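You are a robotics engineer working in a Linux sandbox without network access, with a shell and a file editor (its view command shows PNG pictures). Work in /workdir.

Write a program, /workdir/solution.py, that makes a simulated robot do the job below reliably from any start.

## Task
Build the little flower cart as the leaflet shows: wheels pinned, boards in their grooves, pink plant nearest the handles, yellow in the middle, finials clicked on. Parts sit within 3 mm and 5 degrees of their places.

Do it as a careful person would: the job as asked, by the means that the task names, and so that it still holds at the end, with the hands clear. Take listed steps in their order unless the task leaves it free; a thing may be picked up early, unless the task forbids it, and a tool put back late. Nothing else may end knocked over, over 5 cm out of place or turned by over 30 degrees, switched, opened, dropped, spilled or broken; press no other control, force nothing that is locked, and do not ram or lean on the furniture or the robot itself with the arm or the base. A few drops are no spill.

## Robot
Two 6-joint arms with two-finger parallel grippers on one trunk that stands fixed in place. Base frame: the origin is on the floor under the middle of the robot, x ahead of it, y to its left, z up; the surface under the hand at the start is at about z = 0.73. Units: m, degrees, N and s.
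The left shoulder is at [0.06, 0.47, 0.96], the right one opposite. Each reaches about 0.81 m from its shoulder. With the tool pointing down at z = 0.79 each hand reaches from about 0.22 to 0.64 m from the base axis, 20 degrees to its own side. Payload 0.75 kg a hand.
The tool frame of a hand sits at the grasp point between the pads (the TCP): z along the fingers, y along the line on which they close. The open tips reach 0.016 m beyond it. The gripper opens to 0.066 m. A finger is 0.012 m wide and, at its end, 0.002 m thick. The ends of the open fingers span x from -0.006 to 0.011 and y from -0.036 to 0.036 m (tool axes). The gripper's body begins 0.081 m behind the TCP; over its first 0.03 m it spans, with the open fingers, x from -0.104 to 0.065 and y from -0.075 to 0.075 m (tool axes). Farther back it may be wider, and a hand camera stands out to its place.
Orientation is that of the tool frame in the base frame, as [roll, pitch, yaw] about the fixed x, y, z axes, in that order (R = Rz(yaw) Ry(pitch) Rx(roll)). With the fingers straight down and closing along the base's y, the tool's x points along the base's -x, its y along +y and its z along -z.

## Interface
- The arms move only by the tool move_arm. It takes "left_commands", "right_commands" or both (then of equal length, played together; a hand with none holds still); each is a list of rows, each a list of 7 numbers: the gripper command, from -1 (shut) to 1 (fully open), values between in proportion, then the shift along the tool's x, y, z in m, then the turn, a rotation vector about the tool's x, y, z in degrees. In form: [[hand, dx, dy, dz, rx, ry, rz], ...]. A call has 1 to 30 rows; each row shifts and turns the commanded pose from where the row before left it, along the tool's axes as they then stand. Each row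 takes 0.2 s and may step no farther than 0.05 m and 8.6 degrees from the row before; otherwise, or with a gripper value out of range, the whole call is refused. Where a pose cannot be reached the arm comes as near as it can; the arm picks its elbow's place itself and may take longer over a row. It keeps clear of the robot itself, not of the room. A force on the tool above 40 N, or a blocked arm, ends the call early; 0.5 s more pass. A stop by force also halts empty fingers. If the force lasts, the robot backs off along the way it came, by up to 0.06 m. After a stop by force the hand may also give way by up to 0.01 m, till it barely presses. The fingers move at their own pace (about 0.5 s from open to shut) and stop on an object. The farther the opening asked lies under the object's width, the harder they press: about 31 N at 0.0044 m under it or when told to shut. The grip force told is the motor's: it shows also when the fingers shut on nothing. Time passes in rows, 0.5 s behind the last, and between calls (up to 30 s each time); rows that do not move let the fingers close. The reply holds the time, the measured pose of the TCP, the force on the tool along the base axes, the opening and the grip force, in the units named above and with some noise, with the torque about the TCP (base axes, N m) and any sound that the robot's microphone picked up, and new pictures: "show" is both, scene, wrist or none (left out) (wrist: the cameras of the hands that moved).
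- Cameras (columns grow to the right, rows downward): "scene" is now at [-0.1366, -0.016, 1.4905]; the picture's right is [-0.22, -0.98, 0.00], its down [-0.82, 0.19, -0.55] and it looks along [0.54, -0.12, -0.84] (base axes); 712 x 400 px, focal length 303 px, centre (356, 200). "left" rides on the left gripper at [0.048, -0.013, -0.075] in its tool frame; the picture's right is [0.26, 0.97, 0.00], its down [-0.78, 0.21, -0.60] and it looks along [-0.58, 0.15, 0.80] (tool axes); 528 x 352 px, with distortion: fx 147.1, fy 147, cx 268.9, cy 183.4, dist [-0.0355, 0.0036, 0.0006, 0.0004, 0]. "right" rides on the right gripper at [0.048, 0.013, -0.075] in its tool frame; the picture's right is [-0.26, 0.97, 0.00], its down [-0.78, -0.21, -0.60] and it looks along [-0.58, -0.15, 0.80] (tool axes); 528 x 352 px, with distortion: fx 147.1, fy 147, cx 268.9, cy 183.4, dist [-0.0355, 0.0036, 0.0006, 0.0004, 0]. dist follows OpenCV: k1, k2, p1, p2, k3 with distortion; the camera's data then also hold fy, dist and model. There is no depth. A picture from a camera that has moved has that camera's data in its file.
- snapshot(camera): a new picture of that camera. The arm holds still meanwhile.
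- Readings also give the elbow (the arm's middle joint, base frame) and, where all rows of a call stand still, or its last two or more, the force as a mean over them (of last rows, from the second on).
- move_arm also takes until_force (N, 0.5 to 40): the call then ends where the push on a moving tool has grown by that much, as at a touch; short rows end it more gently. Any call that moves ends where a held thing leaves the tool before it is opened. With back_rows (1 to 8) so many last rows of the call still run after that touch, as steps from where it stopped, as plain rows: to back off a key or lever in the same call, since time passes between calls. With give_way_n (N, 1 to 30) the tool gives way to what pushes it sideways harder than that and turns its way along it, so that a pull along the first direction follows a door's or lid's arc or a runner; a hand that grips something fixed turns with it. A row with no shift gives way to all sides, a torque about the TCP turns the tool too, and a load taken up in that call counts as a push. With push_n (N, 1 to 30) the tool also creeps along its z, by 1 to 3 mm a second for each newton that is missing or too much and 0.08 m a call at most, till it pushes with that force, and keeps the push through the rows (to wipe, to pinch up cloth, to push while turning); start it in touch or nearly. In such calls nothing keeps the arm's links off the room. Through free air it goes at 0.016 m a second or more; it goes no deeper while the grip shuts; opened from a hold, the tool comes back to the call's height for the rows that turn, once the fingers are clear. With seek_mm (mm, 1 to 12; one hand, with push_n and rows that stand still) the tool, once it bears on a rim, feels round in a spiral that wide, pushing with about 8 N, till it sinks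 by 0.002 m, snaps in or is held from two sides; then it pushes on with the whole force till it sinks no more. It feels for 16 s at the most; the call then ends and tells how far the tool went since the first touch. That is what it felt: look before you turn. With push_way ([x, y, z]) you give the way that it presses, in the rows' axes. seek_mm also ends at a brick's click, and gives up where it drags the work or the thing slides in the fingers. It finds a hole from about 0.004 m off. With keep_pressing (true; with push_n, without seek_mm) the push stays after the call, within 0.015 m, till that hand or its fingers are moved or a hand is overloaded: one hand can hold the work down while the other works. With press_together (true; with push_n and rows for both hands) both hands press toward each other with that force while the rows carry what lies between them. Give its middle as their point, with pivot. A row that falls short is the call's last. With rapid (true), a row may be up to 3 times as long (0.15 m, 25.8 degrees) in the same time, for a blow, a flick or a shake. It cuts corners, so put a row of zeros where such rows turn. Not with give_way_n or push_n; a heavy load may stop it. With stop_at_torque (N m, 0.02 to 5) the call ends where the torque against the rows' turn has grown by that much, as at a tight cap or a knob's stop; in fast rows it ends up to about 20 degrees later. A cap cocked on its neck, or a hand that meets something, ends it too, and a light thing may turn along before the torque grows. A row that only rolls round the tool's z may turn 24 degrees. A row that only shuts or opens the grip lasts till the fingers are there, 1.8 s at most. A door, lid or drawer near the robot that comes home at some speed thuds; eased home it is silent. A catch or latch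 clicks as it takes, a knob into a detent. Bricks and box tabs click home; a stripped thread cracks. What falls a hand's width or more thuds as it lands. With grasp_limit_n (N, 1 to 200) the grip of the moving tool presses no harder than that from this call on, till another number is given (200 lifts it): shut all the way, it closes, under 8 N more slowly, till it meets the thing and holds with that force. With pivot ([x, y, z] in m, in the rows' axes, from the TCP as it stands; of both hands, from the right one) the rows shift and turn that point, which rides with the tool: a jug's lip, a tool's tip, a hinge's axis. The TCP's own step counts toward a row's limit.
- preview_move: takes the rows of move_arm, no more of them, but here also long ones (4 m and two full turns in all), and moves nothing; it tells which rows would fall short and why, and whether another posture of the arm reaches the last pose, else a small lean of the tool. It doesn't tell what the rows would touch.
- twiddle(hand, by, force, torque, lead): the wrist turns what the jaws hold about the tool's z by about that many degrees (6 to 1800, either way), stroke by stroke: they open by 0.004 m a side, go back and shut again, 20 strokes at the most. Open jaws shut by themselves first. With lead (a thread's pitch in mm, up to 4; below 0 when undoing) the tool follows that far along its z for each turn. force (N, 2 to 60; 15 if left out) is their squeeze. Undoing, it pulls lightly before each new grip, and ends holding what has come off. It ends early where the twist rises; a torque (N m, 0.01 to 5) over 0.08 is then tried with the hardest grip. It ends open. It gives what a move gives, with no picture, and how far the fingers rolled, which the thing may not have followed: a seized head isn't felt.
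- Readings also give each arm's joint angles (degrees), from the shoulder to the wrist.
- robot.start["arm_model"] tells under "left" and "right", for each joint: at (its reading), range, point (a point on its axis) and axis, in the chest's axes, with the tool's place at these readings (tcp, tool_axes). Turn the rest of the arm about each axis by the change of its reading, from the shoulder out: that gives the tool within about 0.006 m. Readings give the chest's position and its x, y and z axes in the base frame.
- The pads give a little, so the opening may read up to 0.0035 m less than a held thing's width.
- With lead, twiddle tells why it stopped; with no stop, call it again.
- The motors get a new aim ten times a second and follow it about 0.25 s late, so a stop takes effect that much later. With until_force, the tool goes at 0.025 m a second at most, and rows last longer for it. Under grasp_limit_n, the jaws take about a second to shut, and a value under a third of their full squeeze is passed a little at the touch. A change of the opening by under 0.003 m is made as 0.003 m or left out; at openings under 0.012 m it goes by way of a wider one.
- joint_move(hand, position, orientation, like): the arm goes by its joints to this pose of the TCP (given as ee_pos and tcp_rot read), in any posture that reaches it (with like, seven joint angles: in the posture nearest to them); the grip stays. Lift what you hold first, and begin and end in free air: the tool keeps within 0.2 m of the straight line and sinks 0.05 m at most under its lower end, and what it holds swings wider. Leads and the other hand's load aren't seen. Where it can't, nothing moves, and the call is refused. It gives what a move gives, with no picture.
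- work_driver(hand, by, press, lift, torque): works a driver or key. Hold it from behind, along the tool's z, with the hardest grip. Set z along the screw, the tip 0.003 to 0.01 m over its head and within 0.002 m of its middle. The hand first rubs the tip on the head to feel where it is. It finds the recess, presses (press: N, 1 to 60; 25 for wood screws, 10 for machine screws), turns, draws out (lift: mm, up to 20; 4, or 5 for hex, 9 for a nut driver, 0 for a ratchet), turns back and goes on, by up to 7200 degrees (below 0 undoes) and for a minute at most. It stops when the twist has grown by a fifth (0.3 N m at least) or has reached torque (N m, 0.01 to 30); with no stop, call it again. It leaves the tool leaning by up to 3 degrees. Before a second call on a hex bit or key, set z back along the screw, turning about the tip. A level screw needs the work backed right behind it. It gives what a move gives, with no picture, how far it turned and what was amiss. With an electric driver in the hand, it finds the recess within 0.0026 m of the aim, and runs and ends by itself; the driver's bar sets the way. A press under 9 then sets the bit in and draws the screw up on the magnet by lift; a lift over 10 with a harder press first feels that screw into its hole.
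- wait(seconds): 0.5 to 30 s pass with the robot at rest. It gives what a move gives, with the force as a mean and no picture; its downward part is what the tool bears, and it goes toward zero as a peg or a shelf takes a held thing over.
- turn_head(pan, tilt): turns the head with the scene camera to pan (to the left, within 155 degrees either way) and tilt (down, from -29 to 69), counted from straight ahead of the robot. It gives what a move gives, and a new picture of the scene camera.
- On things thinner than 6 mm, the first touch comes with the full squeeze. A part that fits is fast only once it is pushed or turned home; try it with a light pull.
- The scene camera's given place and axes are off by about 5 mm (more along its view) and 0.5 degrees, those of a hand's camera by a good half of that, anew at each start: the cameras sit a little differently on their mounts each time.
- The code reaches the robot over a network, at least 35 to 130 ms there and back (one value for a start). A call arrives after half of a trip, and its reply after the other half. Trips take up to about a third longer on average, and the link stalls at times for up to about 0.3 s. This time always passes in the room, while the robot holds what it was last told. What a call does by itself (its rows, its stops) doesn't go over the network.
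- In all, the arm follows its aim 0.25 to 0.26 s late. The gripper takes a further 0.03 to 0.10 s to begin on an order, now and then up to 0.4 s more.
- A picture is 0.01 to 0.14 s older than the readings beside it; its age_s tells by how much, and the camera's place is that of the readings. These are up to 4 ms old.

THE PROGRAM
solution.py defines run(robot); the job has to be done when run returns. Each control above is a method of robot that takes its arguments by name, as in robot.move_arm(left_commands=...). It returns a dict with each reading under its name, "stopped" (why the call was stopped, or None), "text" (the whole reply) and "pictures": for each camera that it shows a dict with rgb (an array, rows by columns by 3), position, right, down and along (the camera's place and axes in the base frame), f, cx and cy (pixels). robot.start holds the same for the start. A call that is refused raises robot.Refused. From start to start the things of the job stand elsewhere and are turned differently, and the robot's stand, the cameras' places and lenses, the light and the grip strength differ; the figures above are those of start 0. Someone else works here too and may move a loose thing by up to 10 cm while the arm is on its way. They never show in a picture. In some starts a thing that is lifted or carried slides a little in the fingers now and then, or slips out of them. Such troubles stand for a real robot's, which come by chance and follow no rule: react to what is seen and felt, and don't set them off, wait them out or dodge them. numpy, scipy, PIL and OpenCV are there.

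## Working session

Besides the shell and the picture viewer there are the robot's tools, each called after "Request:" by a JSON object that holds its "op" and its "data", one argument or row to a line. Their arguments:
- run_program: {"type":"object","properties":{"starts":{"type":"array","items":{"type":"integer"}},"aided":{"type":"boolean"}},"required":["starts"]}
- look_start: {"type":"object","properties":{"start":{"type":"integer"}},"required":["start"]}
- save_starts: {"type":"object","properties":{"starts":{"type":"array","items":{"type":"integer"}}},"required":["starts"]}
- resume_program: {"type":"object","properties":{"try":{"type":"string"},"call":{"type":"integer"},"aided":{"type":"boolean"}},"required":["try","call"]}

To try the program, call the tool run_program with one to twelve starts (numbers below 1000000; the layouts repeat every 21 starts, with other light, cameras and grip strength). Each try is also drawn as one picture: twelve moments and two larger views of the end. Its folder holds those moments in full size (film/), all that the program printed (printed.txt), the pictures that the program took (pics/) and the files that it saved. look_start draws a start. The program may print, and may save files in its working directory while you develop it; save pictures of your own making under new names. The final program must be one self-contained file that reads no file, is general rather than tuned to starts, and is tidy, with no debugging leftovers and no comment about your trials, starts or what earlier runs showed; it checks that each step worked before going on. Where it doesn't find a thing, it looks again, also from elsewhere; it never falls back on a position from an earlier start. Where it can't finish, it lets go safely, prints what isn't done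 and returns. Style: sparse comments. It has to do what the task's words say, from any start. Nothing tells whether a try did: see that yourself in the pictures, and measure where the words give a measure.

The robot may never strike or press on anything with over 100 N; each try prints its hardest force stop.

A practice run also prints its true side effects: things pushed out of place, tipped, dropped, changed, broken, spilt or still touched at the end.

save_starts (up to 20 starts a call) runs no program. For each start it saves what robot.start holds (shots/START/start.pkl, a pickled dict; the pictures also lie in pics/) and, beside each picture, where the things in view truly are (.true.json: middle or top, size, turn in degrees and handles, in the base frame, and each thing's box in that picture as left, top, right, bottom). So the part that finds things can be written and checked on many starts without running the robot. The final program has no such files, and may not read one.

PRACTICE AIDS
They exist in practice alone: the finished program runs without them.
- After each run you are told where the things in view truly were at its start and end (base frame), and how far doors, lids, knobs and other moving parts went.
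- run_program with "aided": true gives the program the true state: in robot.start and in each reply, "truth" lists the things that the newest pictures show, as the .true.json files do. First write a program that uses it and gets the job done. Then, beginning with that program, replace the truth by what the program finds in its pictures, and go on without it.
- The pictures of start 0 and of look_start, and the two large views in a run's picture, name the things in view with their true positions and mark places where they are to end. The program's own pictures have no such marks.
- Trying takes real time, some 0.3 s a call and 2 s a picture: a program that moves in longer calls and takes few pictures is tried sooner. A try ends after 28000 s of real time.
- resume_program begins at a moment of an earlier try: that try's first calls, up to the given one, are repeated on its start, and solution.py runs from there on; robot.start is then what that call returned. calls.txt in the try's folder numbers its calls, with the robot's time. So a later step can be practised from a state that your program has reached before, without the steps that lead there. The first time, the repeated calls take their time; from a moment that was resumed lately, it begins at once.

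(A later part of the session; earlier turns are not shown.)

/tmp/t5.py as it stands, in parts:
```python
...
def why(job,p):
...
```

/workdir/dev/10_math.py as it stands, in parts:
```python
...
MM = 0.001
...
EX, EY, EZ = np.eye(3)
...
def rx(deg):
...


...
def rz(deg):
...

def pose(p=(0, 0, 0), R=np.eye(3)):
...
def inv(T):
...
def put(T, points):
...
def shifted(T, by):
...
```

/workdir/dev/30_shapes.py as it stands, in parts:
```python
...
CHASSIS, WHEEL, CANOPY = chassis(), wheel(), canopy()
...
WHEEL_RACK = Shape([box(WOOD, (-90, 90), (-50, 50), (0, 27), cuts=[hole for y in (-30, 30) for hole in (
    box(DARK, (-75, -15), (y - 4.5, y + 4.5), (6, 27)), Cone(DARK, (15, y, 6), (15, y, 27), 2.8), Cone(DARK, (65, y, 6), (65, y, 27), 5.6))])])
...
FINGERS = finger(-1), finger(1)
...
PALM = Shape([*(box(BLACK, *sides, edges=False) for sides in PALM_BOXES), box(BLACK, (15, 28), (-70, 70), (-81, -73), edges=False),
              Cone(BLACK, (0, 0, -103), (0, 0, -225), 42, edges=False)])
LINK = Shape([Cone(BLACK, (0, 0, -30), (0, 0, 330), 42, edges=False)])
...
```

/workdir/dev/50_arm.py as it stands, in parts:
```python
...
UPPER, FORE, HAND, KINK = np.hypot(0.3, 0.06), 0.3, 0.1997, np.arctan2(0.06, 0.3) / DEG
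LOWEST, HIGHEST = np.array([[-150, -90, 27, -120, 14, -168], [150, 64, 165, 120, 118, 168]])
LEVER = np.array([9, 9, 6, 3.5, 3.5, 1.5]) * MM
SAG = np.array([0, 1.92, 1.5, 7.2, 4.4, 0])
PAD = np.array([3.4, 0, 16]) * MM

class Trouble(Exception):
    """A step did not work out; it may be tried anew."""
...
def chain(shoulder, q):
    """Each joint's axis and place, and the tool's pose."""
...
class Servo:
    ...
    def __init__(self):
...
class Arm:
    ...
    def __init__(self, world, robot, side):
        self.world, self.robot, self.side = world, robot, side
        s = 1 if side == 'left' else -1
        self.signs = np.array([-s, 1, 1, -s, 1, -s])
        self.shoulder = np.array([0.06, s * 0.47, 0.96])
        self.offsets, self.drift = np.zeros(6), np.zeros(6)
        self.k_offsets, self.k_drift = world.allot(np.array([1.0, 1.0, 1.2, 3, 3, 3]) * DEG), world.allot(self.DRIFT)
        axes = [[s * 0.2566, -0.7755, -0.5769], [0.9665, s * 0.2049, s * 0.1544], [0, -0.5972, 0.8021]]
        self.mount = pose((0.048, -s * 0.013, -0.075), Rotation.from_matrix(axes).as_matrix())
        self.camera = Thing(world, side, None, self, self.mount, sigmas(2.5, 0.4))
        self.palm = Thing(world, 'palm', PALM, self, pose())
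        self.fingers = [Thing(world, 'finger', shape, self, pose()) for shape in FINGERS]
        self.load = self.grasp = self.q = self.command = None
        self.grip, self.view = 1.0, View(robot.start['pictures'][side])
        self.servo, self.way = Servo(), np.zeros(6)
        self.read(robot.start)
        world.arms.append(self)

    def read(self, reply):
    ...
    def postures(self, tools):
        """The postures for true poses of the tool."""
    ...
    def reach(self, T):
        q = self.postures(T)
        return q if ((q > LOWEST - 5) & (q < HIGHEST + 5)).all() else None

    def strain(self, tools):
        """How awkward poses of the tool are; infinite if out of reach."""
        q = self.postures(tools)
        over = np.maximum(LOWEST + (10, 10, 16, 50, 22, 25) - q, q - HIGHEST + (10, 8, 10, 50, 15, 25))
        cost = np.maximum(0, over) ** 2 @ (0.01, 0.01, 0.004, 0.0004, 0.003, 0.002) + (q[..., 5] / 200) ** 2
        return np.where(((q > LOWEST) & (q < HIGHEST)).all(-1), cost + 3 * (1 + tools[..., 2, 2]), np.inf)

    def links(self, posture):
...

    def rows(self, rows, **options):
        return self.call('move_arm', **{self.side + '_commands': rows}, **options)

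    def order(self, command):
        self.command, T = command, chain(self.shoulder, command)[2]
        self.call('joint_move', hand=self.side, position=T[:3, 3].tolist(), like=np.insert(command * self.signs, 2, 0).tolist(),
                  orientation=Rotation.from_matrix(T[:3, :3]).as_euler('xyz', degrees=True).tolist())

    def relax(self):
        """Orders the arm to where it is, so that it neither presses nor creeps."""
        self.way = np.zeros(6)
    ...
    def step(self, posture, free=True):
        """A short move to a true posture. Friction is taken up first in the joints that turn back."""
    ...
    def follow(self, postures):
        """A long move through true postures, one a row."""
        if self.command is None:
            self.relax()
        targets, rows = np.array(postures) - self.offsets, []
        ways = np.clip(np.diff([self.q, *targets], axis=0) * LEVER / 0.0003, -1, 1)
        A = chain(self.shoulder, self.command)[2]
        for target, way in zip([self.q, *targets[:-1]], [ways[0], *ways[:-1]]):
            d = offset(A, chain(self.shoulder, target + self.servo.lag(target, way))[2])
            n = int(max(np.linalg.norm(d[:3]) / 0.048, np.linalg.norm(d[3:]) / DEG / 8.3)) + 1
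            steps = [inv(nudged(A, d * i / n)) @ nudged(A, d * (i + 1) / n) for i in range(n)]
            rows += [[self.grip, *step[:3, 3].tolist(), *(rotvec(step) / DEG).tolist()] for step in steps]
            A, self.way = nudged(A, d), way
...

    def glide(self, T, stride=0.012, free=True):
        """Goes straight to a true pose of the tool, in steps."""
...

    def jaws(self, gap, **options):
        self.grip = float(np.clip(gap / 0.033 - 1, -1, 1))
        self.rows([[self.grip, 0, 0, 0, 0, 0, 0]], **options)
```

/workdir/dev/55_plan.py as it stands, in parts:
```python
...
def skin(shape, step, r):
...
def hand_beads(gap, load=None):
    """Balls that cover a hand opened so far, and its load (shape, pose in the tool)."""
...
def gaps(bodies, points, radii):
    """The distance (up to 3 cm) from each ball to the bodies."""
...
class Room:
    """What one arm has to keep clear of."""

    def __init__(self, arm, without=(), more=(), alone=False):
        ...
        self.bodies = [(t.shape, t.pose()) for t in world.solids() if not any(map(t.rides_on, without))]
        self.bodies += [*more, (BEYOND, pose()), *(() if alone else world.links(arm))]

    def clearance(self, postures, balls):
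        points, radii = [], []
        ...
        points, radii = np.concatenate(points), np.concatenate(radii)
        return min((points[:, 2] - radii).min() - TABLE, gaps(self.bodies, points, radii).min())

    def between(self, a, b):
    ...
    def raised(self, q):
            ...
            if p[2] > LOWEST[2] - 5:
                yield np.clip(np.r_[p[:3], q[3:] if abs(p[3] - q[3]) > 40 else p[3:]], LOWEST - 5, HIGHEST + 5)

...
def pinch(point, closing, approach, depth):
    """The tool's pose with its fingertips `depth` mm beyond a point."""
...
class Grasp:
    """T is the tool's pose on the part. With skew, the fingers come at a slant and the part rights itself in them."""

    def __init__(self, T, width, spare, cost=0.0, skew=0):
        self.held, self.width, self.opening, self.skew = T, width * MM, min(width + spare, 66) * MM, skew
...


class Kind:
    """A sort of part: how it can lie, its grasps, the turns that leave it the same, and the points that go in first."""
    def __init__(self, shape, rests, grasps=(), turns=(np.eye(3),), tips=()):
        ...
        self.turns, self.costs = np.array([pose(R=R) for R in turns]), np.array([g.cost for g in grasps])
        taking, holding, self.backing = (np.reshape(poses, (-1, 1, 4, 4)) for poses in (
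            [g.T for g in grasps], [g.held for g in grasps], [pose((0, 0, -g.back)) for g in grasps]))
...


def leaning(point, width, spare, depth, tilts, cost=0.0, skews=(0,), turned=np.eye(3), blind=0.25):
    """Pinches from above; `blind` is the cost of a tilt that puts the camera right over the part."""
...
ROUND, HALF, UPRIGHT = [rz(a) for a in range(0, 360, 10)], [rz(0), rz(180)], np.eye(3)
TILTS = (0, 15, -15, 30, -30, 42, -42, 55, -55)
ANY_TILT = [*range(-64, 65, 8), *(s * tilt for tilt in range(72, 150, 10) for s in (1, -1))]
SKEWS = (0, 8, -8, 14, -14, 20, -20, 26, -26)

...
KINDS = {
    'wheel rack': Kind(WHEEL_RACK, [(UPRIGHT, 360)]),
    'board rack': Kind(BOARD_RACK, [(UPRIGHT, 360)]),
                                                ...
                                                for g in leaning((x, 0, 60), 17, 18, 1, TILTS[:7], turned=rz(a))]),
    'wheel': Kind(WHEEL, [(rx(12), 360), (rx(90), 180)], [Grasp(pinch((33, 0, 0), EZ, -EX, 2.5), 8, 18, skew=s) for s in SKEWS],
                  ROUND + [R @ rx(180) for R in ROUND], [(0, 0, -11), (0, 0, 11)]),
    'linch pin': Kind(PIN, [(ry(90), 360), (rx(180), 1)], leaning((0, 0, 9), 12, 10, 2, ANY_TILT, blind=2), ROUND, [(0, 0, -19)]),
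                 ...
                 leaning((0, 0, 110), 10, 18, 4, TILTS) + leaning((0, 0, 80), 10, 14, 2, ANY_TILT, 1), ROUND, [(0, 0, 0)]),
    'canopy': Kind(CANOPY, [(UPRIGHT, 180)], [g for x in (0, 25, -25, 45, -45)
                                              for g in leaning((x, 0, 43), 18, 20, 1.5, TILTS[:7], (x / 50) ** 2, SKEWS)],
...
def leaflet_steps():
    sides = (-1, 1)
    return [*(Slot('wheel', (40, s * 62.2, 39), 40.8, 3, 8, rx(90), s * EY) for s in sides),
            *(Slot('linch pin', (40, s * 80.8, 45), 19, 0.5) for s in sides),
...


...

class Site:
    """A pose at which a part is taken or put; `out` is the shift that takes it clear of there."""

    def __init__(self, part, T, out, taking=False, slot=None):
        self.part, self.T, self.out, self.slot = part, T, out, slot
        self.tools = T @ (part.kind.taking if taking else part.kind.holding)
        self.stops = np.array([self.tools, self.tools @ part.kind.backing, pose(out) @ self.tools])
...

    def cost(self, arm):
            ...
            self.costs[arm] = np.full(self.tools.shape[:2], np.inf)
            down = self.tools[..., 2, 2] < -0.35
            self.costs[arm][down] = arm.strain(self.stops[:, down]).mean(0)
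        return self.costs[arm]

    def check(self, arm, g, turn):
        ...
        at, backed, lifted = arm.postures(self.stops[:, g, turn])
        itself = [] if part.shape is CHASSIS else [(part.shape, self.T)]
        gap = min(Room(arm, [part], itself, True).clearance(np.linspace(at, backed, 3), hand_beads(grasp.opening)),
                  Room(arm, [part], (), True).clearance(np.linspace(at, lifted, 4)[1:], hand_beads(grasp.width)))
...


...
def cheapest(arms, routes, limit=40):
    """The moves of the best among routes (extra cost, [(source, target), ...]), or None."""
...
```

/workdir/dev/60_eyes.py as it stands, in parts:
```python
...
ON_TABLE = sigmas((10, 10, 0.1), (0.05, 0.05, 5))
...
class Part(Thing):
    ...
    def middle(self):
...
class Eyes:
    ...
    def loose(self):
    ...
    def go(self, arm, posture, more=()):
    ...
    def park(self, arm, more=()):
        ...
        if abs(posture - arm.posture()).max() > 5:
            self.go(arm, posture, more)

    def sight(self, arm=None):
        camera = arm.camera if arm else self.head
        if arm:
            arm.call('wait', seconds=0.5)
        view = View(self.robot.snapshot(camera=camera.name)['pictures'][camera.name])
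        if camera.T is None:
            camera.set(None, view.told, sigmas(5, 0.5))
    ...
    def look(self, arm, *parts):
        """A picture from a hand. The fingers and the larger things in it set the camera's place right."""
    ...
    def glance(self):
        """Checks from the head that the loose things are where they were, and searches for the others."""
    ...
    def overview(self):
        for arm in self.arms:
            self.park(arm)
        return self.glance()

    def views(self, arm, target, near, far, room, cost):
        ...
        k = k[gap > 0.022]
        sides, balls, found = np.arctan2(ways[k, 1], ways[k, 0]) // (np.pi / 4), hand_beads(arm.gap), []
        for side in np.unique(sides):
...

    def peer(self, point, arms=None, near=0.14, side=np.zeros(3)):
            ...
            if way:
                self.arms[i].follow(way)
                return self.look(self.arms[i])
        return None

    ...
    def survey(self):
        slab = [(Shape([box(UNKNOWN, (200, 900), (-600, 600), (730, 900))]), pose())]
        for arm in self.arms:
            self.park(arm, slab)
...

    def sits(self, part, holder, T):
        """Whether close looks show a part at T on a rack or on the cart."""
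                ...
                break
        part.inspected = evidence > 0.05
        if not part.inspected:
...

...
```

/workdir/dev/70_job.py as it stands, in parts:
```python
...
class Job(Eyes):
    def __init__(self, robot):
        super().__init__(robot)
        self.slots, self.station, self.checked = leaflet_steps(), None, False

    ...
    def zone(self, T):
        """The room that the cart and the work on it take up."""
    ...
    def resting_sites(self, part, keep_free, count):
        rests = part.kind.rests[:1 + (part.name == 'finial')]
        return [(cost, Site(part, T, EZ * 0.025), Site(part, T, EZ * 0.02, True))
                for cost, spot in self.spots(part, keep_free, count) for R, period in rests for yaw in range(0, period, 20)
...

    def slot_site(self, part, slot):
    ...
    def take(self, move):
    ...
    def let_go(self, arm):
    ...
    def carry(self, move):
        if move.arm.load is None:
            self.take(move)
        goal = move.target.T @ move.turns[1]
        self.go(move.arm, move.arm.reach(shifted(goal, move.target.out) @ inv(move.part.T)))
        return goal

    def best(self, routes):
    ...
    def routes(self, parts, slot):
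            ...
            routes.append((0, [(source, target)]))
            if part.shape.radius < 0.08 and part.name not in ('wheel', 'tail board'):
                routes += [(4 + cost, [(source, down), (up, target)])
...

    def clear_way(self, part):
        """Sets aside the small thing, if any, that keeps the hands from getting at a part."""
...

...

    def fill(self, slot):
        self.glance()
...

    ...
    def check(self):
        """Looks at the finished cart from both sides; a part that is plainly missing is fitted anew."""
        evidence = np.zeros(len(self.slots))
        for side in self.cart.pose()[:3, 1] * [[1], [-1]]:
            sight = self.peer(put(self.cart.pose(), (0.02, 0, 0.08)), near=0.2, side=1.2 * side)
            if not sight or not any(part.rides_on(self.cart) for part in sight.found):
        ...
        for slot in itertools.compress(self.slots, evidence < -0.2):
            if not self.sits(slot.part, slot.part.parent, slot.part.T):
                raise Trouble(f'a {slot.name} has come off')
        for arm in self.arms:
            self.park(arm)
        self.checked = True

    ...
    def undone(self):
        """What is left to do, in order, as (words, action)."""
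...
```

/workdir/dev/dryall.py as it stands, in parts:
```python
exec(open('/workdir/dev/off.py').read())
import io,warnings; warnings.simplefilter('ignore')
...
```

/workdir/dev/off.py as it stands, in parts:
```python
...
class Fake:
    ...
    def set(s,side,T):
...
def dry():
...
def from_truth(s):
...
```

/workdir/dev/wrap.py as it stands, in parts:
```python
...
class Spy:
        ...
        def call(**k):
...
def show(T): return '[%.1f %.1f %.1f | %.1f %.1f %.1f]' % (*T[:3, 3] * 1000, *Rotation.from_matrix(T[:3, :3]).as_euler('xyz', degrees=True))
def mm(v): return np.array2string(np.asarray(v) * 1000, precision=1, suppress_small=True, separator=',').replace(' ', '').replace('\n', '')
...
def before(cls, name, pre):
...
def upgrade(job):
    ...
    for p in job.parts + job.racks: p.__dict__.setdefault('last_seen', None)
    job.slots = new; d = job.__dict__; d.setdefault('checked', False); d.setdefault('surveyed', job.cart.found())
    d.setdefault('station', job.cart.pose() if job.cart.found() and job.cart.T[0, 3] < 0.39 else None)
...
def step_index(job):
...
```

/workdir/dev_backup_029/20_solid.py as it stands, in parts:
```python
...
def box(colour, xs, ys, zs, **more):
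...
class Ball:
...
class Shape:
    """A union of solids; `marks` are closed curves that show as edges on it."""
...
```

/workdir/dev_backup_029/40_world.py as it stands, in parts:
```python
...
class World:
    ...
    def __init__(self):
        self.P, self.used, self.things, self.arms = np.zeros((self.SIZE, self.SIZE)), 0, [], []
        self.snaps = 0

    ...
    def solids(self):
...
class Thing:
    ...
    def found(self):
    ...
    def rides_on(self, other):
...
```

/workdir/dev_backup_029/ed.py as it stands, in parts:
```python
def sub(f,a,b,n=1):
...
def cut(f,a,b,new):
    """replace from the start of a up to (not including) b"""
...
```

```bash
cd /workdir && grep -h -A9 "TAKE canopy" runs/030_start{22,7,13}/log.txt | grep "TAKE\|gap\|canopy [0-9.]*/[0-9]*~[0-9.]* ;$" | sed 's/ left:.*;\(.*;\)/\1/' | cut -c1-150; grep -h "TAKE wheel" runs/030*/log.txt | grep -v "skew 0" | cut -c1-150; grep -h -A1 "TAKE wheel.*skew [^0]" runs/030*/log.txt | grep gap
```

```text
#1180 1508s TAKE canopy left cost 4.0 g292 skew -14 [675.1 177.0 730.0 | 0.0 -0.0 89.3] tilt 33 30
#1196 1538s gap 18.8
  @1206 canopy 0.91/474~2.6 ;
  @1211 canopy 0.90/474~0.1 ;
  @1213 right: chassi 0.62/164~0.2 pink 0.48/24~0.2 yellow 0.46/7~0.2 !purple 0.29/8~0.2 wheel 0.62/37~0.2 pole 0.69/4~0.2 !wheel 0.00/0~0.3 pole 0.76
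  @1217 canopy 0.89/474~0.1 ;
#1257 1629s TAKE canopy left cost 2.1 g22 skew -14 [668.7 240.7 729.9 | -0.0 0.0 90.4] tilt 20 15
#1274 1660s gap 19.2
  @1284 canopy 0.93/481~4.0 ;
  @1289 canopy 0.96/482~0.1 ;
  @1291 right: {no 0.41>0.42} !chassi 0.34/134~1.4 !pink 0.06/13~1.3 !yellow 0.07/5~1.4 !purple 0.00/0~1.5 !wheel 0.00/0~1.6 !pole 0.00/0~1.5 !wheel 0
#1331 1724s TAKE canopy left cost 3.0 g274 skew -14 [668.8 181.7 730.0 | -0.0 0.0 89.8] tilt 20 15
#1343 1737s gap 18.6
  @1354 canopy 0.92/501~3.8 ;
  @1359 canopy 0.92/502~0.1 ;
  @1361 right: {no 0.64>0.64} chassi 0.58/193~0.4 !pink 0.40/25~0.4 !yellow 0.24/8~0.3 !purple 0.00/0~0.3 wheel 0.50/41~0.4 pole 0.92/15~0.4 !wheel 0.
  @1365 canopy 0.92/503~0.1 ;
#253 358s TAKE wheel right cost 0.7 g1 skew 8 [620.5 -197.0 781.8 | 90.4 -0.0 -86.1] tilt 13 10
#208 308s TAKE wheel right cost 0.6 g1 skew 8 [630.5 -238.5 782.0 | 90.3 0.0 -85.7] tilt 13 10
#213 317s TAKE wheel right cost 1.3 g3 skew 14 [660.7 -235.2 781.9 | 90.3 0.0 -113.2] tilt 17 10
#243 348s TAKE wheel right cost 1.6 g3 skew 14 [645.6 -198.0 781.9 | 90.6 -0.0 -73.6] tilt 18 10
#269 417s TAKE wheel right cost 0.8 g2 skew -8 [580.3 -140.5 781.8 | 90.2 -0.0 -56.4] tilt 8 10
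```

```bash
cd /workdir && cat dev/ed.py && cat > /tmp/e1.py <<'E'
import sys; sys.path.insert(0,'/workdir/dev')
from ed import *
sub('50','[150, 64, 165, 120, 118, 168]','[150, 66.5, 165, 120, 118, 168]')
sub('50','(q > LOWEST - 5) & (q < HIGHEST + 5)','(q > LOWEST - 5) & (q < HIGHEST + 3)')
sub('50','q - HIGHEST + (10, 8, 10, 50, 15, 25)','q - HIGHEST + (10, 10, 10, 50, 15, 25)')
sub('55','LOWEST - 5, HIGHEST + 5)','LOWEST - 5, HIGHEST + 3)')
sub('50','''            self.command = None
            raise Trouble(f'{self.side} arm: {refusal}')''','''            self.world.berth = min(self.world.berth + 0.005, 0.04)
            raise Trouble(f'{self.side} arm: {refusal}')''')
sub('40','self.snaps = 0','self.snaps, self.berth = 0, 0.015')
sub('50','''        self.command, T = command, chain(self.shoulder, command)[2]
''','''        T = chain(self.shoulder, command)[2]
''')
sub('50','''as_euler('xyz', degrees=True).tolist())

    def relax''','''as_euler('xyz', degrees=True).tolist())
        self.command = command

    def relax''')
sub('50','''        if self.command is None:
            self.relax()
''','''        if self.command is None:
            self.command = self.q
            self.relax()
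''')
sub('55','''    """What one arm has to keep clear of."""''','''    """What one arm has to keep clear of. The other arm gets a wider berth, or the robot refuses to move."""''')
sub('55','''world.links(arm))]
''','''world.links(arm))]
        self.limbs = [body for body in self.bodies if body[0] in (PALM, LINK, *FINGERS)]
''')
sub('55','''gaps(self.bodies, points, radii).min())
''','''gaps(self.bodies, points, radii).min(),
                   gaps(self.limbs, points, radii + self.arm.world.berth).min())
''')
sub('60','''        for arm in self.arms:
            self.park(arm)
        return self.glance()''','''        self.park_both()
        return self.glance()''')
sub('60','''            self.go(arm, posture, more)

''','''            self.go(arm, posture, more)
        arm.open_wide()

    def park_both(self, more=()):
        for arm in sorted(self.arms, key=lambda arm: arm.load is not None):
            self.park(arm, more)

''')
sub('60','''        for arm in self.arms:
            self.park(arm, slab)
''','''        self.park_both(slab)
''')
sub('60',"""slab = [(Shape([box(UNKNOWN, (200, 900), (-600, 600), (730, 900))]), pose())]
        self.park_both(slab)""","""self.park_both([(Shape([box(UNKNOWN, (200, 900), (-600, 600), (730, 900))]), pose())])""")
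sub('50','''        self.rows([[self.grip, 0, 0, 0, 0, 0, 0]], **options)
''','''        self.rows([[self.grip, 0, 0, 0, 0, 0, 0]])

    def open_wide(self):
        if self.grip < 1 and not self.load:
            self.jaws(WIDEST)
''')
sub('50','def jaws(self, gap, **options):','def jaws(self, gap):')
sub('50','np.clip(gap / 0.033 - 1, -1, 1)','np.clip(2 * gap / WIDEST - 1, -1, 1)')
sub('50','''    def rows(self, rows, **options):
        return self.call('move_arm', **{self.side + '_commands': rows}, **options)''','''    def rows(self, rows):
        return self.call('move_arm', **{self.side + '_commands': rows})''')
sub('50','PAD = np.array([3.4, 0, 16]) * MM','PAD, WIDEST = np.array([3.4, 0, 16]) * MM, 0.066')
sub('60','// (np.pi / 4), hand_beads(arm.gap), []','// (np.pi / 4), hand_beads(WIDEST), []')
sub('60','''                self.arms[i].follow(way)
''','''                self.arms[i].follow(way)
                self.arms[i].open_wide()
''')
sub('60','''    def sits(self, part, holder, T):''','''    def sits(self, part, holder, T, least=0.05):''')
sub('60','part.inspected = evidence > 0.05','part.inspected = evidence > least')
sub('70','''            if not self.sits(slot.part, slot.part.parent, slot.part.T):
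                raise Trouble(f'a {slot.name} has come off')
        for arm in self.arms:
            self.park(arm)
''','''            if 'plant' not in slot.name and not self.sits(slot.part, slot.part.parent, slot.part.T, -0.3):
                raise Trouble(f'a {slot.name} has come off')
        self.park_both()
''')
sub('70','a part that is plainly missing is fitted anew."""','a part that is plainly missing is fitted anew.\n\n        The plants are in the shade by now, and were seen in place before.\n        """')
# grasps
sub('55','''    'wheel rack': Kind(WHEEL_RACK, [(UPRIGHT, 360)]),''','''    'wheel rack': Kind(WHEEL_RACK, [(UPRIGHT, 360)], [g for a in (0, 180) for g in leaning((-30, 0, 22), 51, 5, 1, TILTS[:7], turned=rz(a))]),''')
sub('55','''[Grasp(pinch((33, 0, 0), EZ, -EX, 2.5), 8, 18, skew=s) for s in SKEWS],
''','''[Grasp(pinch((33, 0, 0), EZ, -EX, 2.5), 8, 18, skew=s) for s in SKEWS[:7]]
                  + leaning((0, 0, 8), 22, 14, 1.5, (38, -38, 46, -46, 55, -55), 4),
''')
sub('55','for x in (0, 25, -25, 45, -45)','for x in (0, 25, -25, 45, -45, 65, -65)')
sub('55','''        itself = [] if part.shape is CHASSIS else [(part.shape, self.T)]
''','''        itself = [(t.shape, self.T @ inv(part.pose()) @ t.pose()) for t in arm.world.solids()
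                  if t.rides_on(part) and (t is not part or t.shape not in (CHASSIS, WHEEL, WHEEL_RACK))]
''')
sub('55',"rx(90), s * EY) for s in sides),","rx(90), s * EY) for s in sides[::-1]),")
cut('70','    def clear_way(self, part):','    def fill(self, slot):','''    def tug(self, rack, by):
        """Drags a rack a little way over the table."""
        goal = shifted(rack.pose(), by)
        move = self.best([(0, [(Site(rack, rack.pose(), EZ * MM, True), Site(rack, goal, EZ * MM))])])
        self.take(move)
        move.arm.glide(shifted(goal, EZ * MM) @ inv(rack.T), 0.008, False)
        rack.set(None, goal, ON_TABLE / 2)
        self.let_go(move.arm)
        self.look(move.arm, rack)

    def clear_way(self, part):
        """Sets aside the small thing that keeps the hands from getting at a part, or drags the wheel rack off it."""
        def cost(other=part, T=part.T):
            kept, other.T = other.T, T
            source = self.source(part)
            moves = cheapest(self.arms, [(0, [(source, source)])], 12)
            other.T = kept
            return moves[0].cost if moves else 99

        options, rack = [(cost() - 4.5, None)], self.racks[0]
        if options[0][0] < 1:
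            return
        keep_free = [self.zone(self.cart.pose()), (Shape([Ball(UNKNOWN, (0, 0, 0), 120)]), pose(part.middle()))]
        for other in self.parts:
            if other is not part and other.found() and other.shape.radius < 0.08 and other.parent in (None, rack):
                if np.linalg.norm(other.middle() - part.middle()) < 0.16:
                    options.append((cost(other, None), functools.partial(self.set_aside, other, keep_free)))
        if not self.tugged and rack.found() and np.linalg.norm(rack.middle() - part.middle()) < 0.16:
            around, outline = Room(self.arms[0], [rack], alone=True).bodies, skin(rack.shape, 0.01, 0)[:, :3]
            for by in (R[:, 0] * 0.028 for R in ROUND[::3]):
                if gaps(around, put(shifted(rack.T, by), outline), 0).min() > 0.005:
                    options.append((cost(rack, shifted(rack.T, by)) + 3, functools.partial(self.tug, rack, by)))
        action = min(options, key=lambda option: option[0])[1]
        if action:
            action()

''')
sub('70',"        self.take(move)\n        move.arm.glide(shifted(goal, EZ * MM)","        self.take(move)\n        self.tugged = True\n        move.arm.glide(shifted(goal, EZ * MM)")
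sub('70',"self.slots, self.station, self.checked = leaflet_steps(), None, False","self.slots, self.station, self.checked, self.tugged = leaflet_steps(), None, False, False")
E
python /tmp/e1.py && sed -i "s/d.setdefault('checked', False);/d.setdefault('checked', False); d.setdefault('tugged', False); job.world.__dict__.setdefault('berth', 0.015);/" dev/wrap.py && export OMP_NUM_THREADS=1 && (python dev/dryall.py 3 5 8 10 > /tmp/a.txt 2>&1 & python dev/dryall.py 9 16 0 12 > /tmp/b.txt 2>&1; wait; cat /tmp/a.txt /tmp/b.txt)
```

```text
def sub(f,a,b,n=1):
    f=f if '/' in f else __import__('glob').glob(f'/workdir/dev/{f}*.py')[0]
    s=open(f).read(); assert a in s,(f,a); assert n==0 or s.count(a)==1,(f,a,s.count(a)); open(f,'w').write(s.replace(a,b))
def cut(f,a,b,new):
    """replace from the start of a up to (not including) b"""
    f=f if '/' in f else __import__('glob').glob(f'/workdir/dev/{f}*.py')[0]
    s=open(f).read(); assert s.count(a)==1,(f,a,s.count(a)); i=s.index(a); j=s.index(b,i+1) if b else len(s); open(f,'w').write(s[:i]+new+s[j:])
3 FAILED fitting a wheel: no hand can get at the wheel calls 153 cpu [2, 1] 
    cha:l0.1(0/0) cha:r0.3(15/15) whe:r2.7(28/10)
5 FAILED fitting a wheel: no hand can get at the wheel calls 231 cpu [4, 1] 
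    pin:l0.0(0/0) pur:r1.2(30/30) lin:r0.4(2/2) cha:l0.1(0/0) whe:r1.4(17/10)
8 FAILED fitting a canopy: no hand can get at the canopy calls 931 cpu [2, 1, 1, 3, 3, 3, 2, 3, 3, 3, 2, 2, 3] 
    cha:l0.2(0/0) cha:r0.3(15/15) whe:r0.6(13/10) whe:r2.4(22/0) lin:r0.5(16/16)w225 lin:r3.4(40/40)w154 tai:l0.7(0/0)w205 sid:l0.2(0/0)w205 sid:l0.3(0/0)w195 pin:r0.2(15/15)w152 yel:r0.0(0/0)w191 pur:r0.0(0/0)w!! pol:r0.8(30/30)w163 pol:r0.2(0/0)w188
10 FAILED fitting a canopy: no hand can get at the canopy calls 964 cpu [3, 1, 1, 3, 3, 3, 3, 4, 3, 4, 3, 2, 3] 
    pin:r0.0(0/0) fin:l0.1(1/1) cha:l1.1(30/30) whe:r0.2(10/10) whe:r0.9(13/0) lin:r0.5(16/16)w225 lin:r3.5(40/40)w154 tai:l0.7(0/0)w205 sid:l0.2(0/0)w205 sid:l0.2(0/0)w195 pin:r0.5(15/15)w152 yel:r0.0(0/0)w191 pur:r0.0(0/0)w!! pol:r0.8(30/30)w163 pol:r0.0(0/0)w188
9 FAILED fitting a linch pin: no hand can get at the linch pin calls 244 cpu [3, 1, 1] 
    yel:r0.0(0/0) lin:r0.4(2/2) cha:l0.4(0/0) whe:r0.2(0/10) whe:r0.5(13/0)
16  calls 1156 cpu [1, 1, 1, 3, 3, 3, 3, 3, 3, 3, 3, 2, 3, 4, 3, 4, 1, 3] 
    cha:r0.2(0/0) whe:r0.2(0/10) whe:r0.2(0/0) lin:r0.9(24/24)w186 lin:r5.9(34/56)w145 tai:l0.7(0/0)w205 sid:l0.2(0/0)w205 sid:l0.3(0/0)w195 pin:r0.5(15/15)w152 yel:r0.0(0/0)w191 pur:r0.0(0/0)w!! pol:r0.9(30/30)w163 pol:r0.0(0/0)w188 can:l1.8(31/30)w181 fin:l1.9(25/56)w230 fin:l2.6(33/48)w146
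0  calls 1258 cpu [2, 1, 1, 3, 4, 3, 3, 3, 2, 3, 3, 2, 3, 4, 3, 5, 1, 3] 
    cha:l0.2(0/0) cha:r0.2(0/0) whe:r0.2(0/10) whe:r0.5(8/0) lin:r0.5(16/16)w225 lin:r3.4(24/24)w164 tai:l0.7(0/0)w205 sid:l0.2(0/0)w205 sid:l0.2(0/0)w195 pin:r0.2(15/15)w152 yel:r0.0(0/0)w191 pur:r0.0(0/0)w!! pol:r0.8(30/30)w163 pol:r0.0(0/0)w188 can:l0.8(17/15)w190 fin:l2.0(25/56)w230 fin:l3.3(41/41) fin:l1.7(33/48)w146
12  calls 1255 cpu [2, 1, 1, 3, 17, 3, 3, 4, 3, 3, 3, 2, 3, 4, 3, 3, 1, 3] 
    pur:r0.0(0/0) cha:l0.7(15/15) whe:r0.2(10/10) whe:r1.0(13/0) lin:r0.6(16/16)w225 lin:r3.8(56/34) lin:r5.3(42/48)w154 tai:l0.7(0/0)w205 sid:l0.1(0/0)w205 sid:l0.2(0/0)w195 pin:r0.3(15/15)w152 yel:r0.0(0/0)w191 pur:r0.0(0/0)w!! pol:r0.9(30/30)w163 pol:r0.0(0/0)w188 can:l1.2(30/30)w176 fin:l1.7(41/40)w168 fin:l1.7(41/40)w146
```

```bash
cd /workdir && cat > dev/why.py <<'E'
exec(open('/tmp/t5.py').read().split('job=from_truth(5)')[0])
import io
def limits(job,site):
    out=[]
    for a in job.arms:
        q=a.postures(site.stops); over=np.maximum(LOWEST-q,q-HIGHEST); m=np.nan_to_num(over.max(-1).max(0),nan=99); m[site.tools[...,2,2]>-0.35]=99
        for i in np.argsort(m.ravel())[:3]:
            g,t=np.unravel_index(i,m.shape); out.append((m[g,t].round(1),a.side,int(g),int(t),q[0,g,t].round(0).tolist(),site.tools[g,t][:3,2].round(2).tolist()))
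    [print('   L',*o) for o in sorted(out)[:3]]
def run_to_failure(s):
    global LOGF
    job=from_truth(s); LOGF=io.StringIO()
    try:
        while True:
            i=step_index(job); words,step=next(job.undone(),(0,None))
            if not step: return job,None
            step()
    except Trouble as e: print(s,i,e); return job,job.slots[i-2]
if __name__=='__main__':
    dry()
    for s in map(int,sys.argv[1:]):
        job,slot=run_to_failure(s)
        for p in job.parts if slot else ():
            if p.name==slot.name and not p.rides_on(job.cart):
                why(job,p); limits(job,job.source(p))
                for site in job.source(p),job.slot_site(p,slot):
                    cheapest(job.arms,[(0,[(site,site)])])
                    for a in job.arms:
                        for g in range(len(p.kind.grasps)) if len(p.kind.grasps)<20 else ():
                            while site.cost(a)[g].min()<np.inf and not site.check(a,g,site.cost(a)[g].argmin()): pass
                        if len(p.kind.grasps)<20: print('  ',a.side,site.cost(a).min(1).round(1))
E
export OMP_NUM_THREADS=1; (python dev/why.py 3 5 9 > /tmp/a.txt 2>&1 & python dev/why.py 8 10 > /tmp/b.txt 2>&1; wait; cat /tmp/a.txt /tmp/b.txt)
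```

```text
3 3 no hand can get at the wheel
wheel [681.0 -68.0 782.0 | 90.0 0.0 -91.0] 11
   ((np.float64(-1.3), 'WHEEL', '[8.4,-19.7,16.]'), 'right', 8, 25, np.float64(2.2), 55)
   ((np.float64(-1.3), 'WHEEL', '[8.4,-19.7,16.]'), 'right', 8, 24, np.float64(3.0), 58)
   ((np.float64(-1.3), 'WHEEL', '[-1.6,19.7,16.]'), 'right', 7, 7, np.float64(2.3), 55)
   ((np.float64(-1.3), 'WHEEL', '[-1.6,-17.9,16.]'), 'right', 7, 6, np.float64(3.3), 58)
   L -1.8 right 11 4 [29.0, 64.0, 55.0, 74.0, 16.0, -18.0] [0.58, 0.62, -0.53]
   L -1.4 right 11 3 [27.0, 65.0, 57.0, 106.0, 22.0, -46.0] [0.59, 0.7, -0.41]
   L -1.4 right 12 24 [33.0, 65.0, 44.0, 2.0, 26.0, -138.0] [0.58, 0.4, -0.71]
   left [inf inf inf inf inf inf inf inf inf inf inf inf inf]
   right [inf inf inf inf inf inf inf 2.3 2.2 2.6 2.1 inf inf]
   left [ 0.  0.  0.  0.  0.  0.  0. inf inf inf inf inf inf]
   right [ 0.  0.  0.  0.  0.  0.  0. inf inf inf inf inf inf]
5 3 no hand can get at the wheel
wheel [659.0 -114.6 782.0 | 90.0 0.0 -98.0] 42
   ((np.float64(-1.3), 'WHEEL', '[8.4,19.7,16.]'), 'right', 8, 27, np.float64(1.6), 52)
   ((np.float64(-1.3), 'WHEEL', '[8.4,-19.7,16.]'), 'right', 8, 26, np.float64(1.4), 53)
   ((np.float64(-1.3), 'WHEEL', '[8.4,-19.7,16.]'), 'right', 8, 24, np.float64(2.4), 58)
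   ((np.float64(-1.3), 'WHEEL', '[8.4,-17.9,16.]'), 'right', 8, 25, np.float64(1.6), 55)
   L -12.5 right 6 41 [23.0, 54.0, 62.0, 41.0, 31.0, 99.0] [0.42, 0.55, -0.72]
   L -12.4 right 5 4 [21.0, 54.0, 66.0, 68.0, 30.0, -104.0] [0.44, 0.67, -0.6]
   L -12.4 right 5 5 [24.0, 54.0, 60.0, 40.0, 32.0, -79.0] [0.42, 0.55, -0.72]
   left [inf inf inf inf inf inf inf inf inf inf inf inf inf]
   right [inf inf inf inf inf inf inf 1.5 1.4 1.1 1.1 0.8 1. ]
   left [ 0.  0.  0.  0.  0.  0.  0. inf inf inf inf inf inf]
   right [ 0.  0.  0.  0.  0.  0.  0. inf inf inf inf inf inf]
9 4 no hand can get at the linch pin
linch pin [340.0 -300.0 736.0 | 40.0 -90.0 0.0] 235
   ((np.float64(2.9), 'table', '[-1.6,-12.7,16.]'), 'right', 21, 0, np.float64(0.0), 2)
   ((np.float64(2.4), 'table', '[8.4,-12.7,16.]'), 'right', 19, 0, np.float64(0.7), 8)
   ((np.float64(2.4), 'table', '[-1.6,-12.7,16.]'), 'right', 20, 18, np.float64(2.5), 8)
   ((np.float64(2.0), 'table', '[-1.6,-12.7,16.]'), 'right', 23, 0, np.float64(0.1), 12)
   L -34.8 right 23 35 [27.0, 30.0, 115.0, 9.0, 49.0, -21.0] [-0.27, -0.0, -0.96]
   L -34.7 right 22 15 [14.0, 32.0, 119.0, 34.0, 51.0, 126.0] [-0.35, 0.36, -0.87]
   L -34.6 right 23 2 [43.0, 31.0, 117.0, -25.0, 49.0, 25.0] [0.06, -0.39, -0.92]
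linch pin [661.5 -217.8 736.0 | -173.0 90.0 0.0] 68
   ((np.float64(-5.0), 'WHEEL_RACK', '[13.5,-24.3,-10.]'), 'right', 17, 17, np.float64(0.4), 21)
   ((np.float64(-6.2), 'WHEEL_RACK', '[13.5,-24.3,-10.]'), 'right', 16, 18, np.float64(0.5), 26)
   ((np.float64(-6.7), 'WHEEL_RACK', '[-10.4,23.3,-7.8]'), 'right', 18, 0, np.float64(1.2), 18)
   ((np.float64(-7.5), 'WHEEL_RACK', '[13.5,-24.3,-10.]'), 'right', 16, 17, np.float64(0.4), 28)
   L -10.3 right 16 16 [22.0, 55.0, 67.0, 8.0, 25.0, 27.0] [0.47, 0.25, -0.84]
   L -9.9 right 15 17 [27.0, 55.0, 69.0, -27.0, 24.0, 58.0] [0.57, 0.07, -0.82]
   L -9.5 right 0 31 [14.0, 57.0, 79.0, 98.0, 29.0, 128.0] [0.52, 0.63, -0.58]
8 14 no hand can get at the canopy
canopy [712.0 172.0 730.0 | 0.0 0.0 -90.0] 14
   ((np.float64(-1.8), 'CANOPY', '[8.4,-18.9,16.]'), 'left', 440, 0, np.float64(1.5), 48)
   ((np.float64(-1.8), 'CANOPY', '[8.4,-18.9,16.]'), 'left', 314, 0, np.float64(1.5), 48)
   ((np.float64(-1.8), 'CANOPY', '[8.4,-18.9,16.]'), 'left', 188, 0, np.float64(1.7), 48)
   ((np.float64(-1.8), 'CANOPY', '[-1.6,18.9,16.]'), 'left', 367, 1, np.float64(1.4), 48)
   L -4.2 left 349 1 [-14.0, 62.0, 49.0, -32.0, 39.0, -91.0] [0.44, -0.45, -0.78]
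   L -4.1 left 422 0 [-14.0, 62.0, 48.0, -31.0, 39.0, 88.0] [0.44, -0.45, -0.78]
   L -3.5 left 440 0 [-11.0, 63.0, 51.0, -53.0, 39.0, 104.0] [0.44, -0.6, -0.67]
10 14 no hand can get at the canopy
canopy [720.0 185.0 730.0 | 0.0 0.0 -90.0] 10
   ((np.float64(-1.8), 'CANOPY', '[8.4,-18.9,16.]'), 'left', 440, 0, np.float64(1.6), 48)
   ((np.float64(-1.8), 'CANOPY', '[8.4,-18.9,16.]'), 'left', 314, 0, np.float64(1.7), 48)
   ((np.float64(-1.8), 'CANOPY', '[-1.6,18.9,16.]'), 'left', 367, 1, np.float64(1.5), 48)
   ((np.float64(-1.8), 'CANOPY', '[-1.6,18.9,16.]'), 'left', 241, 1, np.float64(1.6), 48)
   L -2.7 left 349 1 [-12.0, 64.0, 46.0, -32.0, 41.0, -90.0] [0.44, -0.45, -0.78]
   L -2.7 left 422 0 [-13.0, 64.0, 45.0, -31.0, 41.0, 89.0] [0.44, -0.45, -0.78]
   L -1.9 left 440 0 [-9.0, 65.0, 48.0, -52.0, 42.0, 103.0] [0.44, -0.6, -0.67]
```

```bash
cd /workdir && cat > /tmp/e2.py <<'E'
import sys; sys.path.insert(0,'/workdir/dev')
from ed import *
sub('55','''    def __init__(self, T, width, spare, cost=0.0, skew=0):''','''    def __init__(self, T, width, spare, cost=0.0, skew=0):''')
sub('55','SKEWS = (0, 8, -8, 14, -14, 20, -20, 26, -26)','SKEWS = (0, 8, -8, 14, -14, 20, -20)')
sub('55','for s in SKEWS[:7]]','for s in SKEWS]')
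sub('55','for x in (0, 25, -25, 45, -45, 65, -65)','for x in (0, 25, -25, 45, -45, 97, -97)')
sub('55','''    """A pose at which a part is taken or put; `out` is the shift that takes it clear of there."""
''','''    """A pose at which a part is taken or put; `out` is the shift that takes it clear of there.

    A hold far off the middle will do only where the part is dragged.
    """
''')
sub('55','''            down = self.tools[..., 2, 2] < -0.35
''','''            down = (self.tools[..., 2, 2] < -0.35) & (self.part.kind.balanced | (self.out is DRAGGED))[:, None]
''')
sub('55','''        taking, holding, self.backing =''','''        self.balanced = np.array([abs(put(g.held, PAD)[0]) < 0.06 for g in grasps])
        taking, holding, self.backing =''')
sub('55','''class Site:''','''DRAGGED = EZ * MM


class Site:''')
cut('70','    def tug(self, rack, by):','    def fill(self, slot):','''    def drag(self, part, goal):
        return [(0, [(Site(part, part.pose(), DRAGGED, True), Site(part, goal, DRAGGED))])]

    def tug(self, part, goal):
        move = self.best(self.drag(part, goal))
        self.take(move)
        self.tugged |= part in self.racks
        goal = goal @ inv(move.turns[0]) @ move.turns[0]
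        move.arm.glide(shifted(goal, DRAGGED) @ inv(part.T), 0.008, False)
        part.set(None, goal, ON_TABLE / 2)
        self.let_go(move.arm)
        self.look(move.arm, part)

    def tugs(self, part, lengths):
        """The places that a large thing can be dragged to."""
        around, outline = Room(self.arms[0], [part], alone=True).bodies, skin(part.shape, 0.01, 0)[:, :3]
        for R in ROUND[::3]:
            for length in lengths:
                goal = shifted(part.T, R[:, 0] * length)
                if gaps(around, put(goal, outline), 0).min() < 0.004:
                    break
                yield goal

    def clear_way(self, part):
        """Helps the hands get at a part: sets aside a small thing, drags the wheel rack off it or the canopy nearer."""
        def cost(other=part, T=part.T):
            kept, other.T = other.T, T
            source = self.source(part)
            moves = cheapest(self.arms, [(0, [(source, source)])], 12)
            other.T = kept
            return moves[0].cost if moves else 99

        options, rack = [(cost() - 4.5, None)], self.racks[0]
        if options[0][0] < 1:
            return
        keep_free = [self.zone(self.cart.pose()), (Shape([Ball(UNKNOWN, (0, 0, 0), 120)]), pose(part.middle()))]
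        for other in self.parts + [rack]:
            if not other.found() or np.linalg.norm(other.middle() - part.middle()) > 0.16:
                continue
            if other is not part and other.shape.radius < 0.08 and other.parent in (None, rack):
                options.append((cost(other, None), functools.partial(self.set_aside, other, keep_free)))
            elif other is rack and not self.tugged or other is self.canopy and other.parent is None:
                options += [(cost(other, goal) + 1, functools.partial(self.tug, other, goal))
                            for goal in self.tugs(other, (0.028,) if other is rack else (0.02, 0.04, 0.06, 0.08))
                            if cheapest(self.arms, self.drag(other, goal))]
        action = min(options, key=lambda option: option[0])[1]
        if action:
            action()

''')
sub('70','''        goal = goal @ inv(move.turns[0]) @ move.turns[0]
''','''        goal = pose(goal[:3, 3], goal[:3, :3]) @ move.turns[0]
''')
sub('70','goal = pose(goal[:3, 3], goal[:3, :3]) @ move.turns[0]','goal = goal @ move.turns[0]')
sub('70','''        rests = part.kind.rests[:1 + (part.name == 'finial')]
''','''        rests = part.kind.rests[part.name == 'wheel':1 + (part.name in ('wheel', 'finial'))]
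''')
sub('70',"if part.shape.radius < 0.08 and part.name not in ('wheel', 'tail board'):","if part.shape.radius < 0.08 and part.name != 'tail board':")
E
python /tmp/e2.py; cat > /tmp/t8.py <<'E'
exec(open('/workdir/dev/why.py').read().split("if __name__")[0])
dry(); job,slot=run_to_failure(9)
print(show(job.cart.pose())); print([(t.name[:7],mm(t.pose()[:2,3])) for t in job.loose()])
for p in job.parts:
  if p.name==slot.name:
    for site in job.source(p),job.slot_site(p,slot):
        a=job.arms[1]
        for g in range(len(p.kind.grasps)):
            while site.cost(a)[g].min()<np.inf and not site.check(a,g,site.cost(a)[g].argmin()): pass
        print(site.cost(a).min(1).round(1))
E
export OMP_NUM_THREADS=1; (python /tmp/t8.py > /tmp/a.txt 2>&1; python dev/dryall.py 3 >> /tmp/a.txt 2>&1) & python dev/dryall.py 5 8 10 > /tmp/b.txt 2>&1; wait; cat /tmp/a.txt /tmp/b.txt
```

```text
9 4 no hand can get at the linch pin
[350.0 -0.0 730.0 | 0.0 0.0 -90.0]
[('wheel r', '[585.,-245.]'), ('board r', '[515.,332.]'), ('canopy', '[670.,185.]'), ('chassis', '[350.,-0.]'), ('pink pl', '[350.,-387.]'), ('yellow ', '[400.,-260.]'), ('purple ', '[300.,-233.]'), ('finial', '[325.,277.]'), ('finial', '[660.,417.]'), ('linch p', '[340.,-300.]'), ('linch p', '[661.5,-217.8]')]
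[inf inf inf inf inf inf inf inf inf inf inf inf inf inf inf inf inf 3.6
 3.8 1.  2.5 0.2 2.  0.5 3.1 1.  inf inf inf inf inf inf inf]
[inf inf inf inf inf 0.4 0.3 0.2 0.3 0.3 0.3 0.4 inf inf inf inf inf inf
 inf inf inf inf inf inf inf inf inf inf inf inf inf inf inf]
[inf inf inf inf inf inf inf inf inf inf inf inf inf inf inf inf inf inf
 inf inf inf inf inf inf inf inf inf inf inf inf inf inf inf]
[inf inf inf inf inf 0.4 0.3 0.2 0.3 0.3 0.3 0.4 inf inf inf inf inf inf
 inf inf inf inf inf inf inf inf inf inf inf inf inf inf inf]
3 FAILED fitting a linch pin: no hand can get at the linch pin calls 243 cpu [2, 1, 3] 
    cha:l0.1(0/0) cha:r0.3(15/15) whe:r2.7(28/10) whe:r7.0(47/44) whe:r0.0(0/0)
5 FAILED fitting a linch pin: no hand can get at the linch pin calls 321 cpu [4, 2, 3] 
    pin:l0.0(0/0) pur:r1.2(30/30) lin:r0.4(2/2) cha:l0.1(0/0) whe:r1.4(17/10) whe:r5.6(36/35) whe:r0.0(0/0)
8 FAILED fitting a canopy: no hand can get at the canopy calls 931 cpu [2, 1, 2, 3, 3, 3, 3, 4, 3, 3, 3, 2, 3] 
    cha:l0.2(0/0) cha:r0.3(15/15) whe:r0.6(13/10) whe:r2.4(22/0) lin:r0.5(16/16)w225 lin:r3.4(40/40)w154 tai:l0.7(0/0)w205 sid:l0.2(0/0)w205 sid:l0.3(0/0)w195 pin:r0.2(15/15)w152 yel:r0.0(0/0)w191 pur:r0.0(0/0)w!! pol:r0.8(30/30)w163 pol:r0.2(0/0)w188
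10 FAILED fitting a canopy: no hand can get at the canopy calls 964 cpu [3, 1, 2, 3, 4, 3, 3, 4, 3, 4, 3, 2, 3] 
    pin:r0.0(0/0) fin:l0.1(1/1) cha:l1.1(30/30) whe:r0.2(10/10) whe:r0.9(13/0) lin:r0.5(16/16)w225 lin:r3.5(40/40)w154 tai:l0.7(0/0)w205 sid:l0.2(0/0)w205 sid:l0.2(0/0)w195 pin:r0.5(15/15)w152 yel:r0.0(0/0)w191 pur:r0.0(0/0)w!! pol:r0.8(30/30)w163 pol:r0.0(0/0)w188
```

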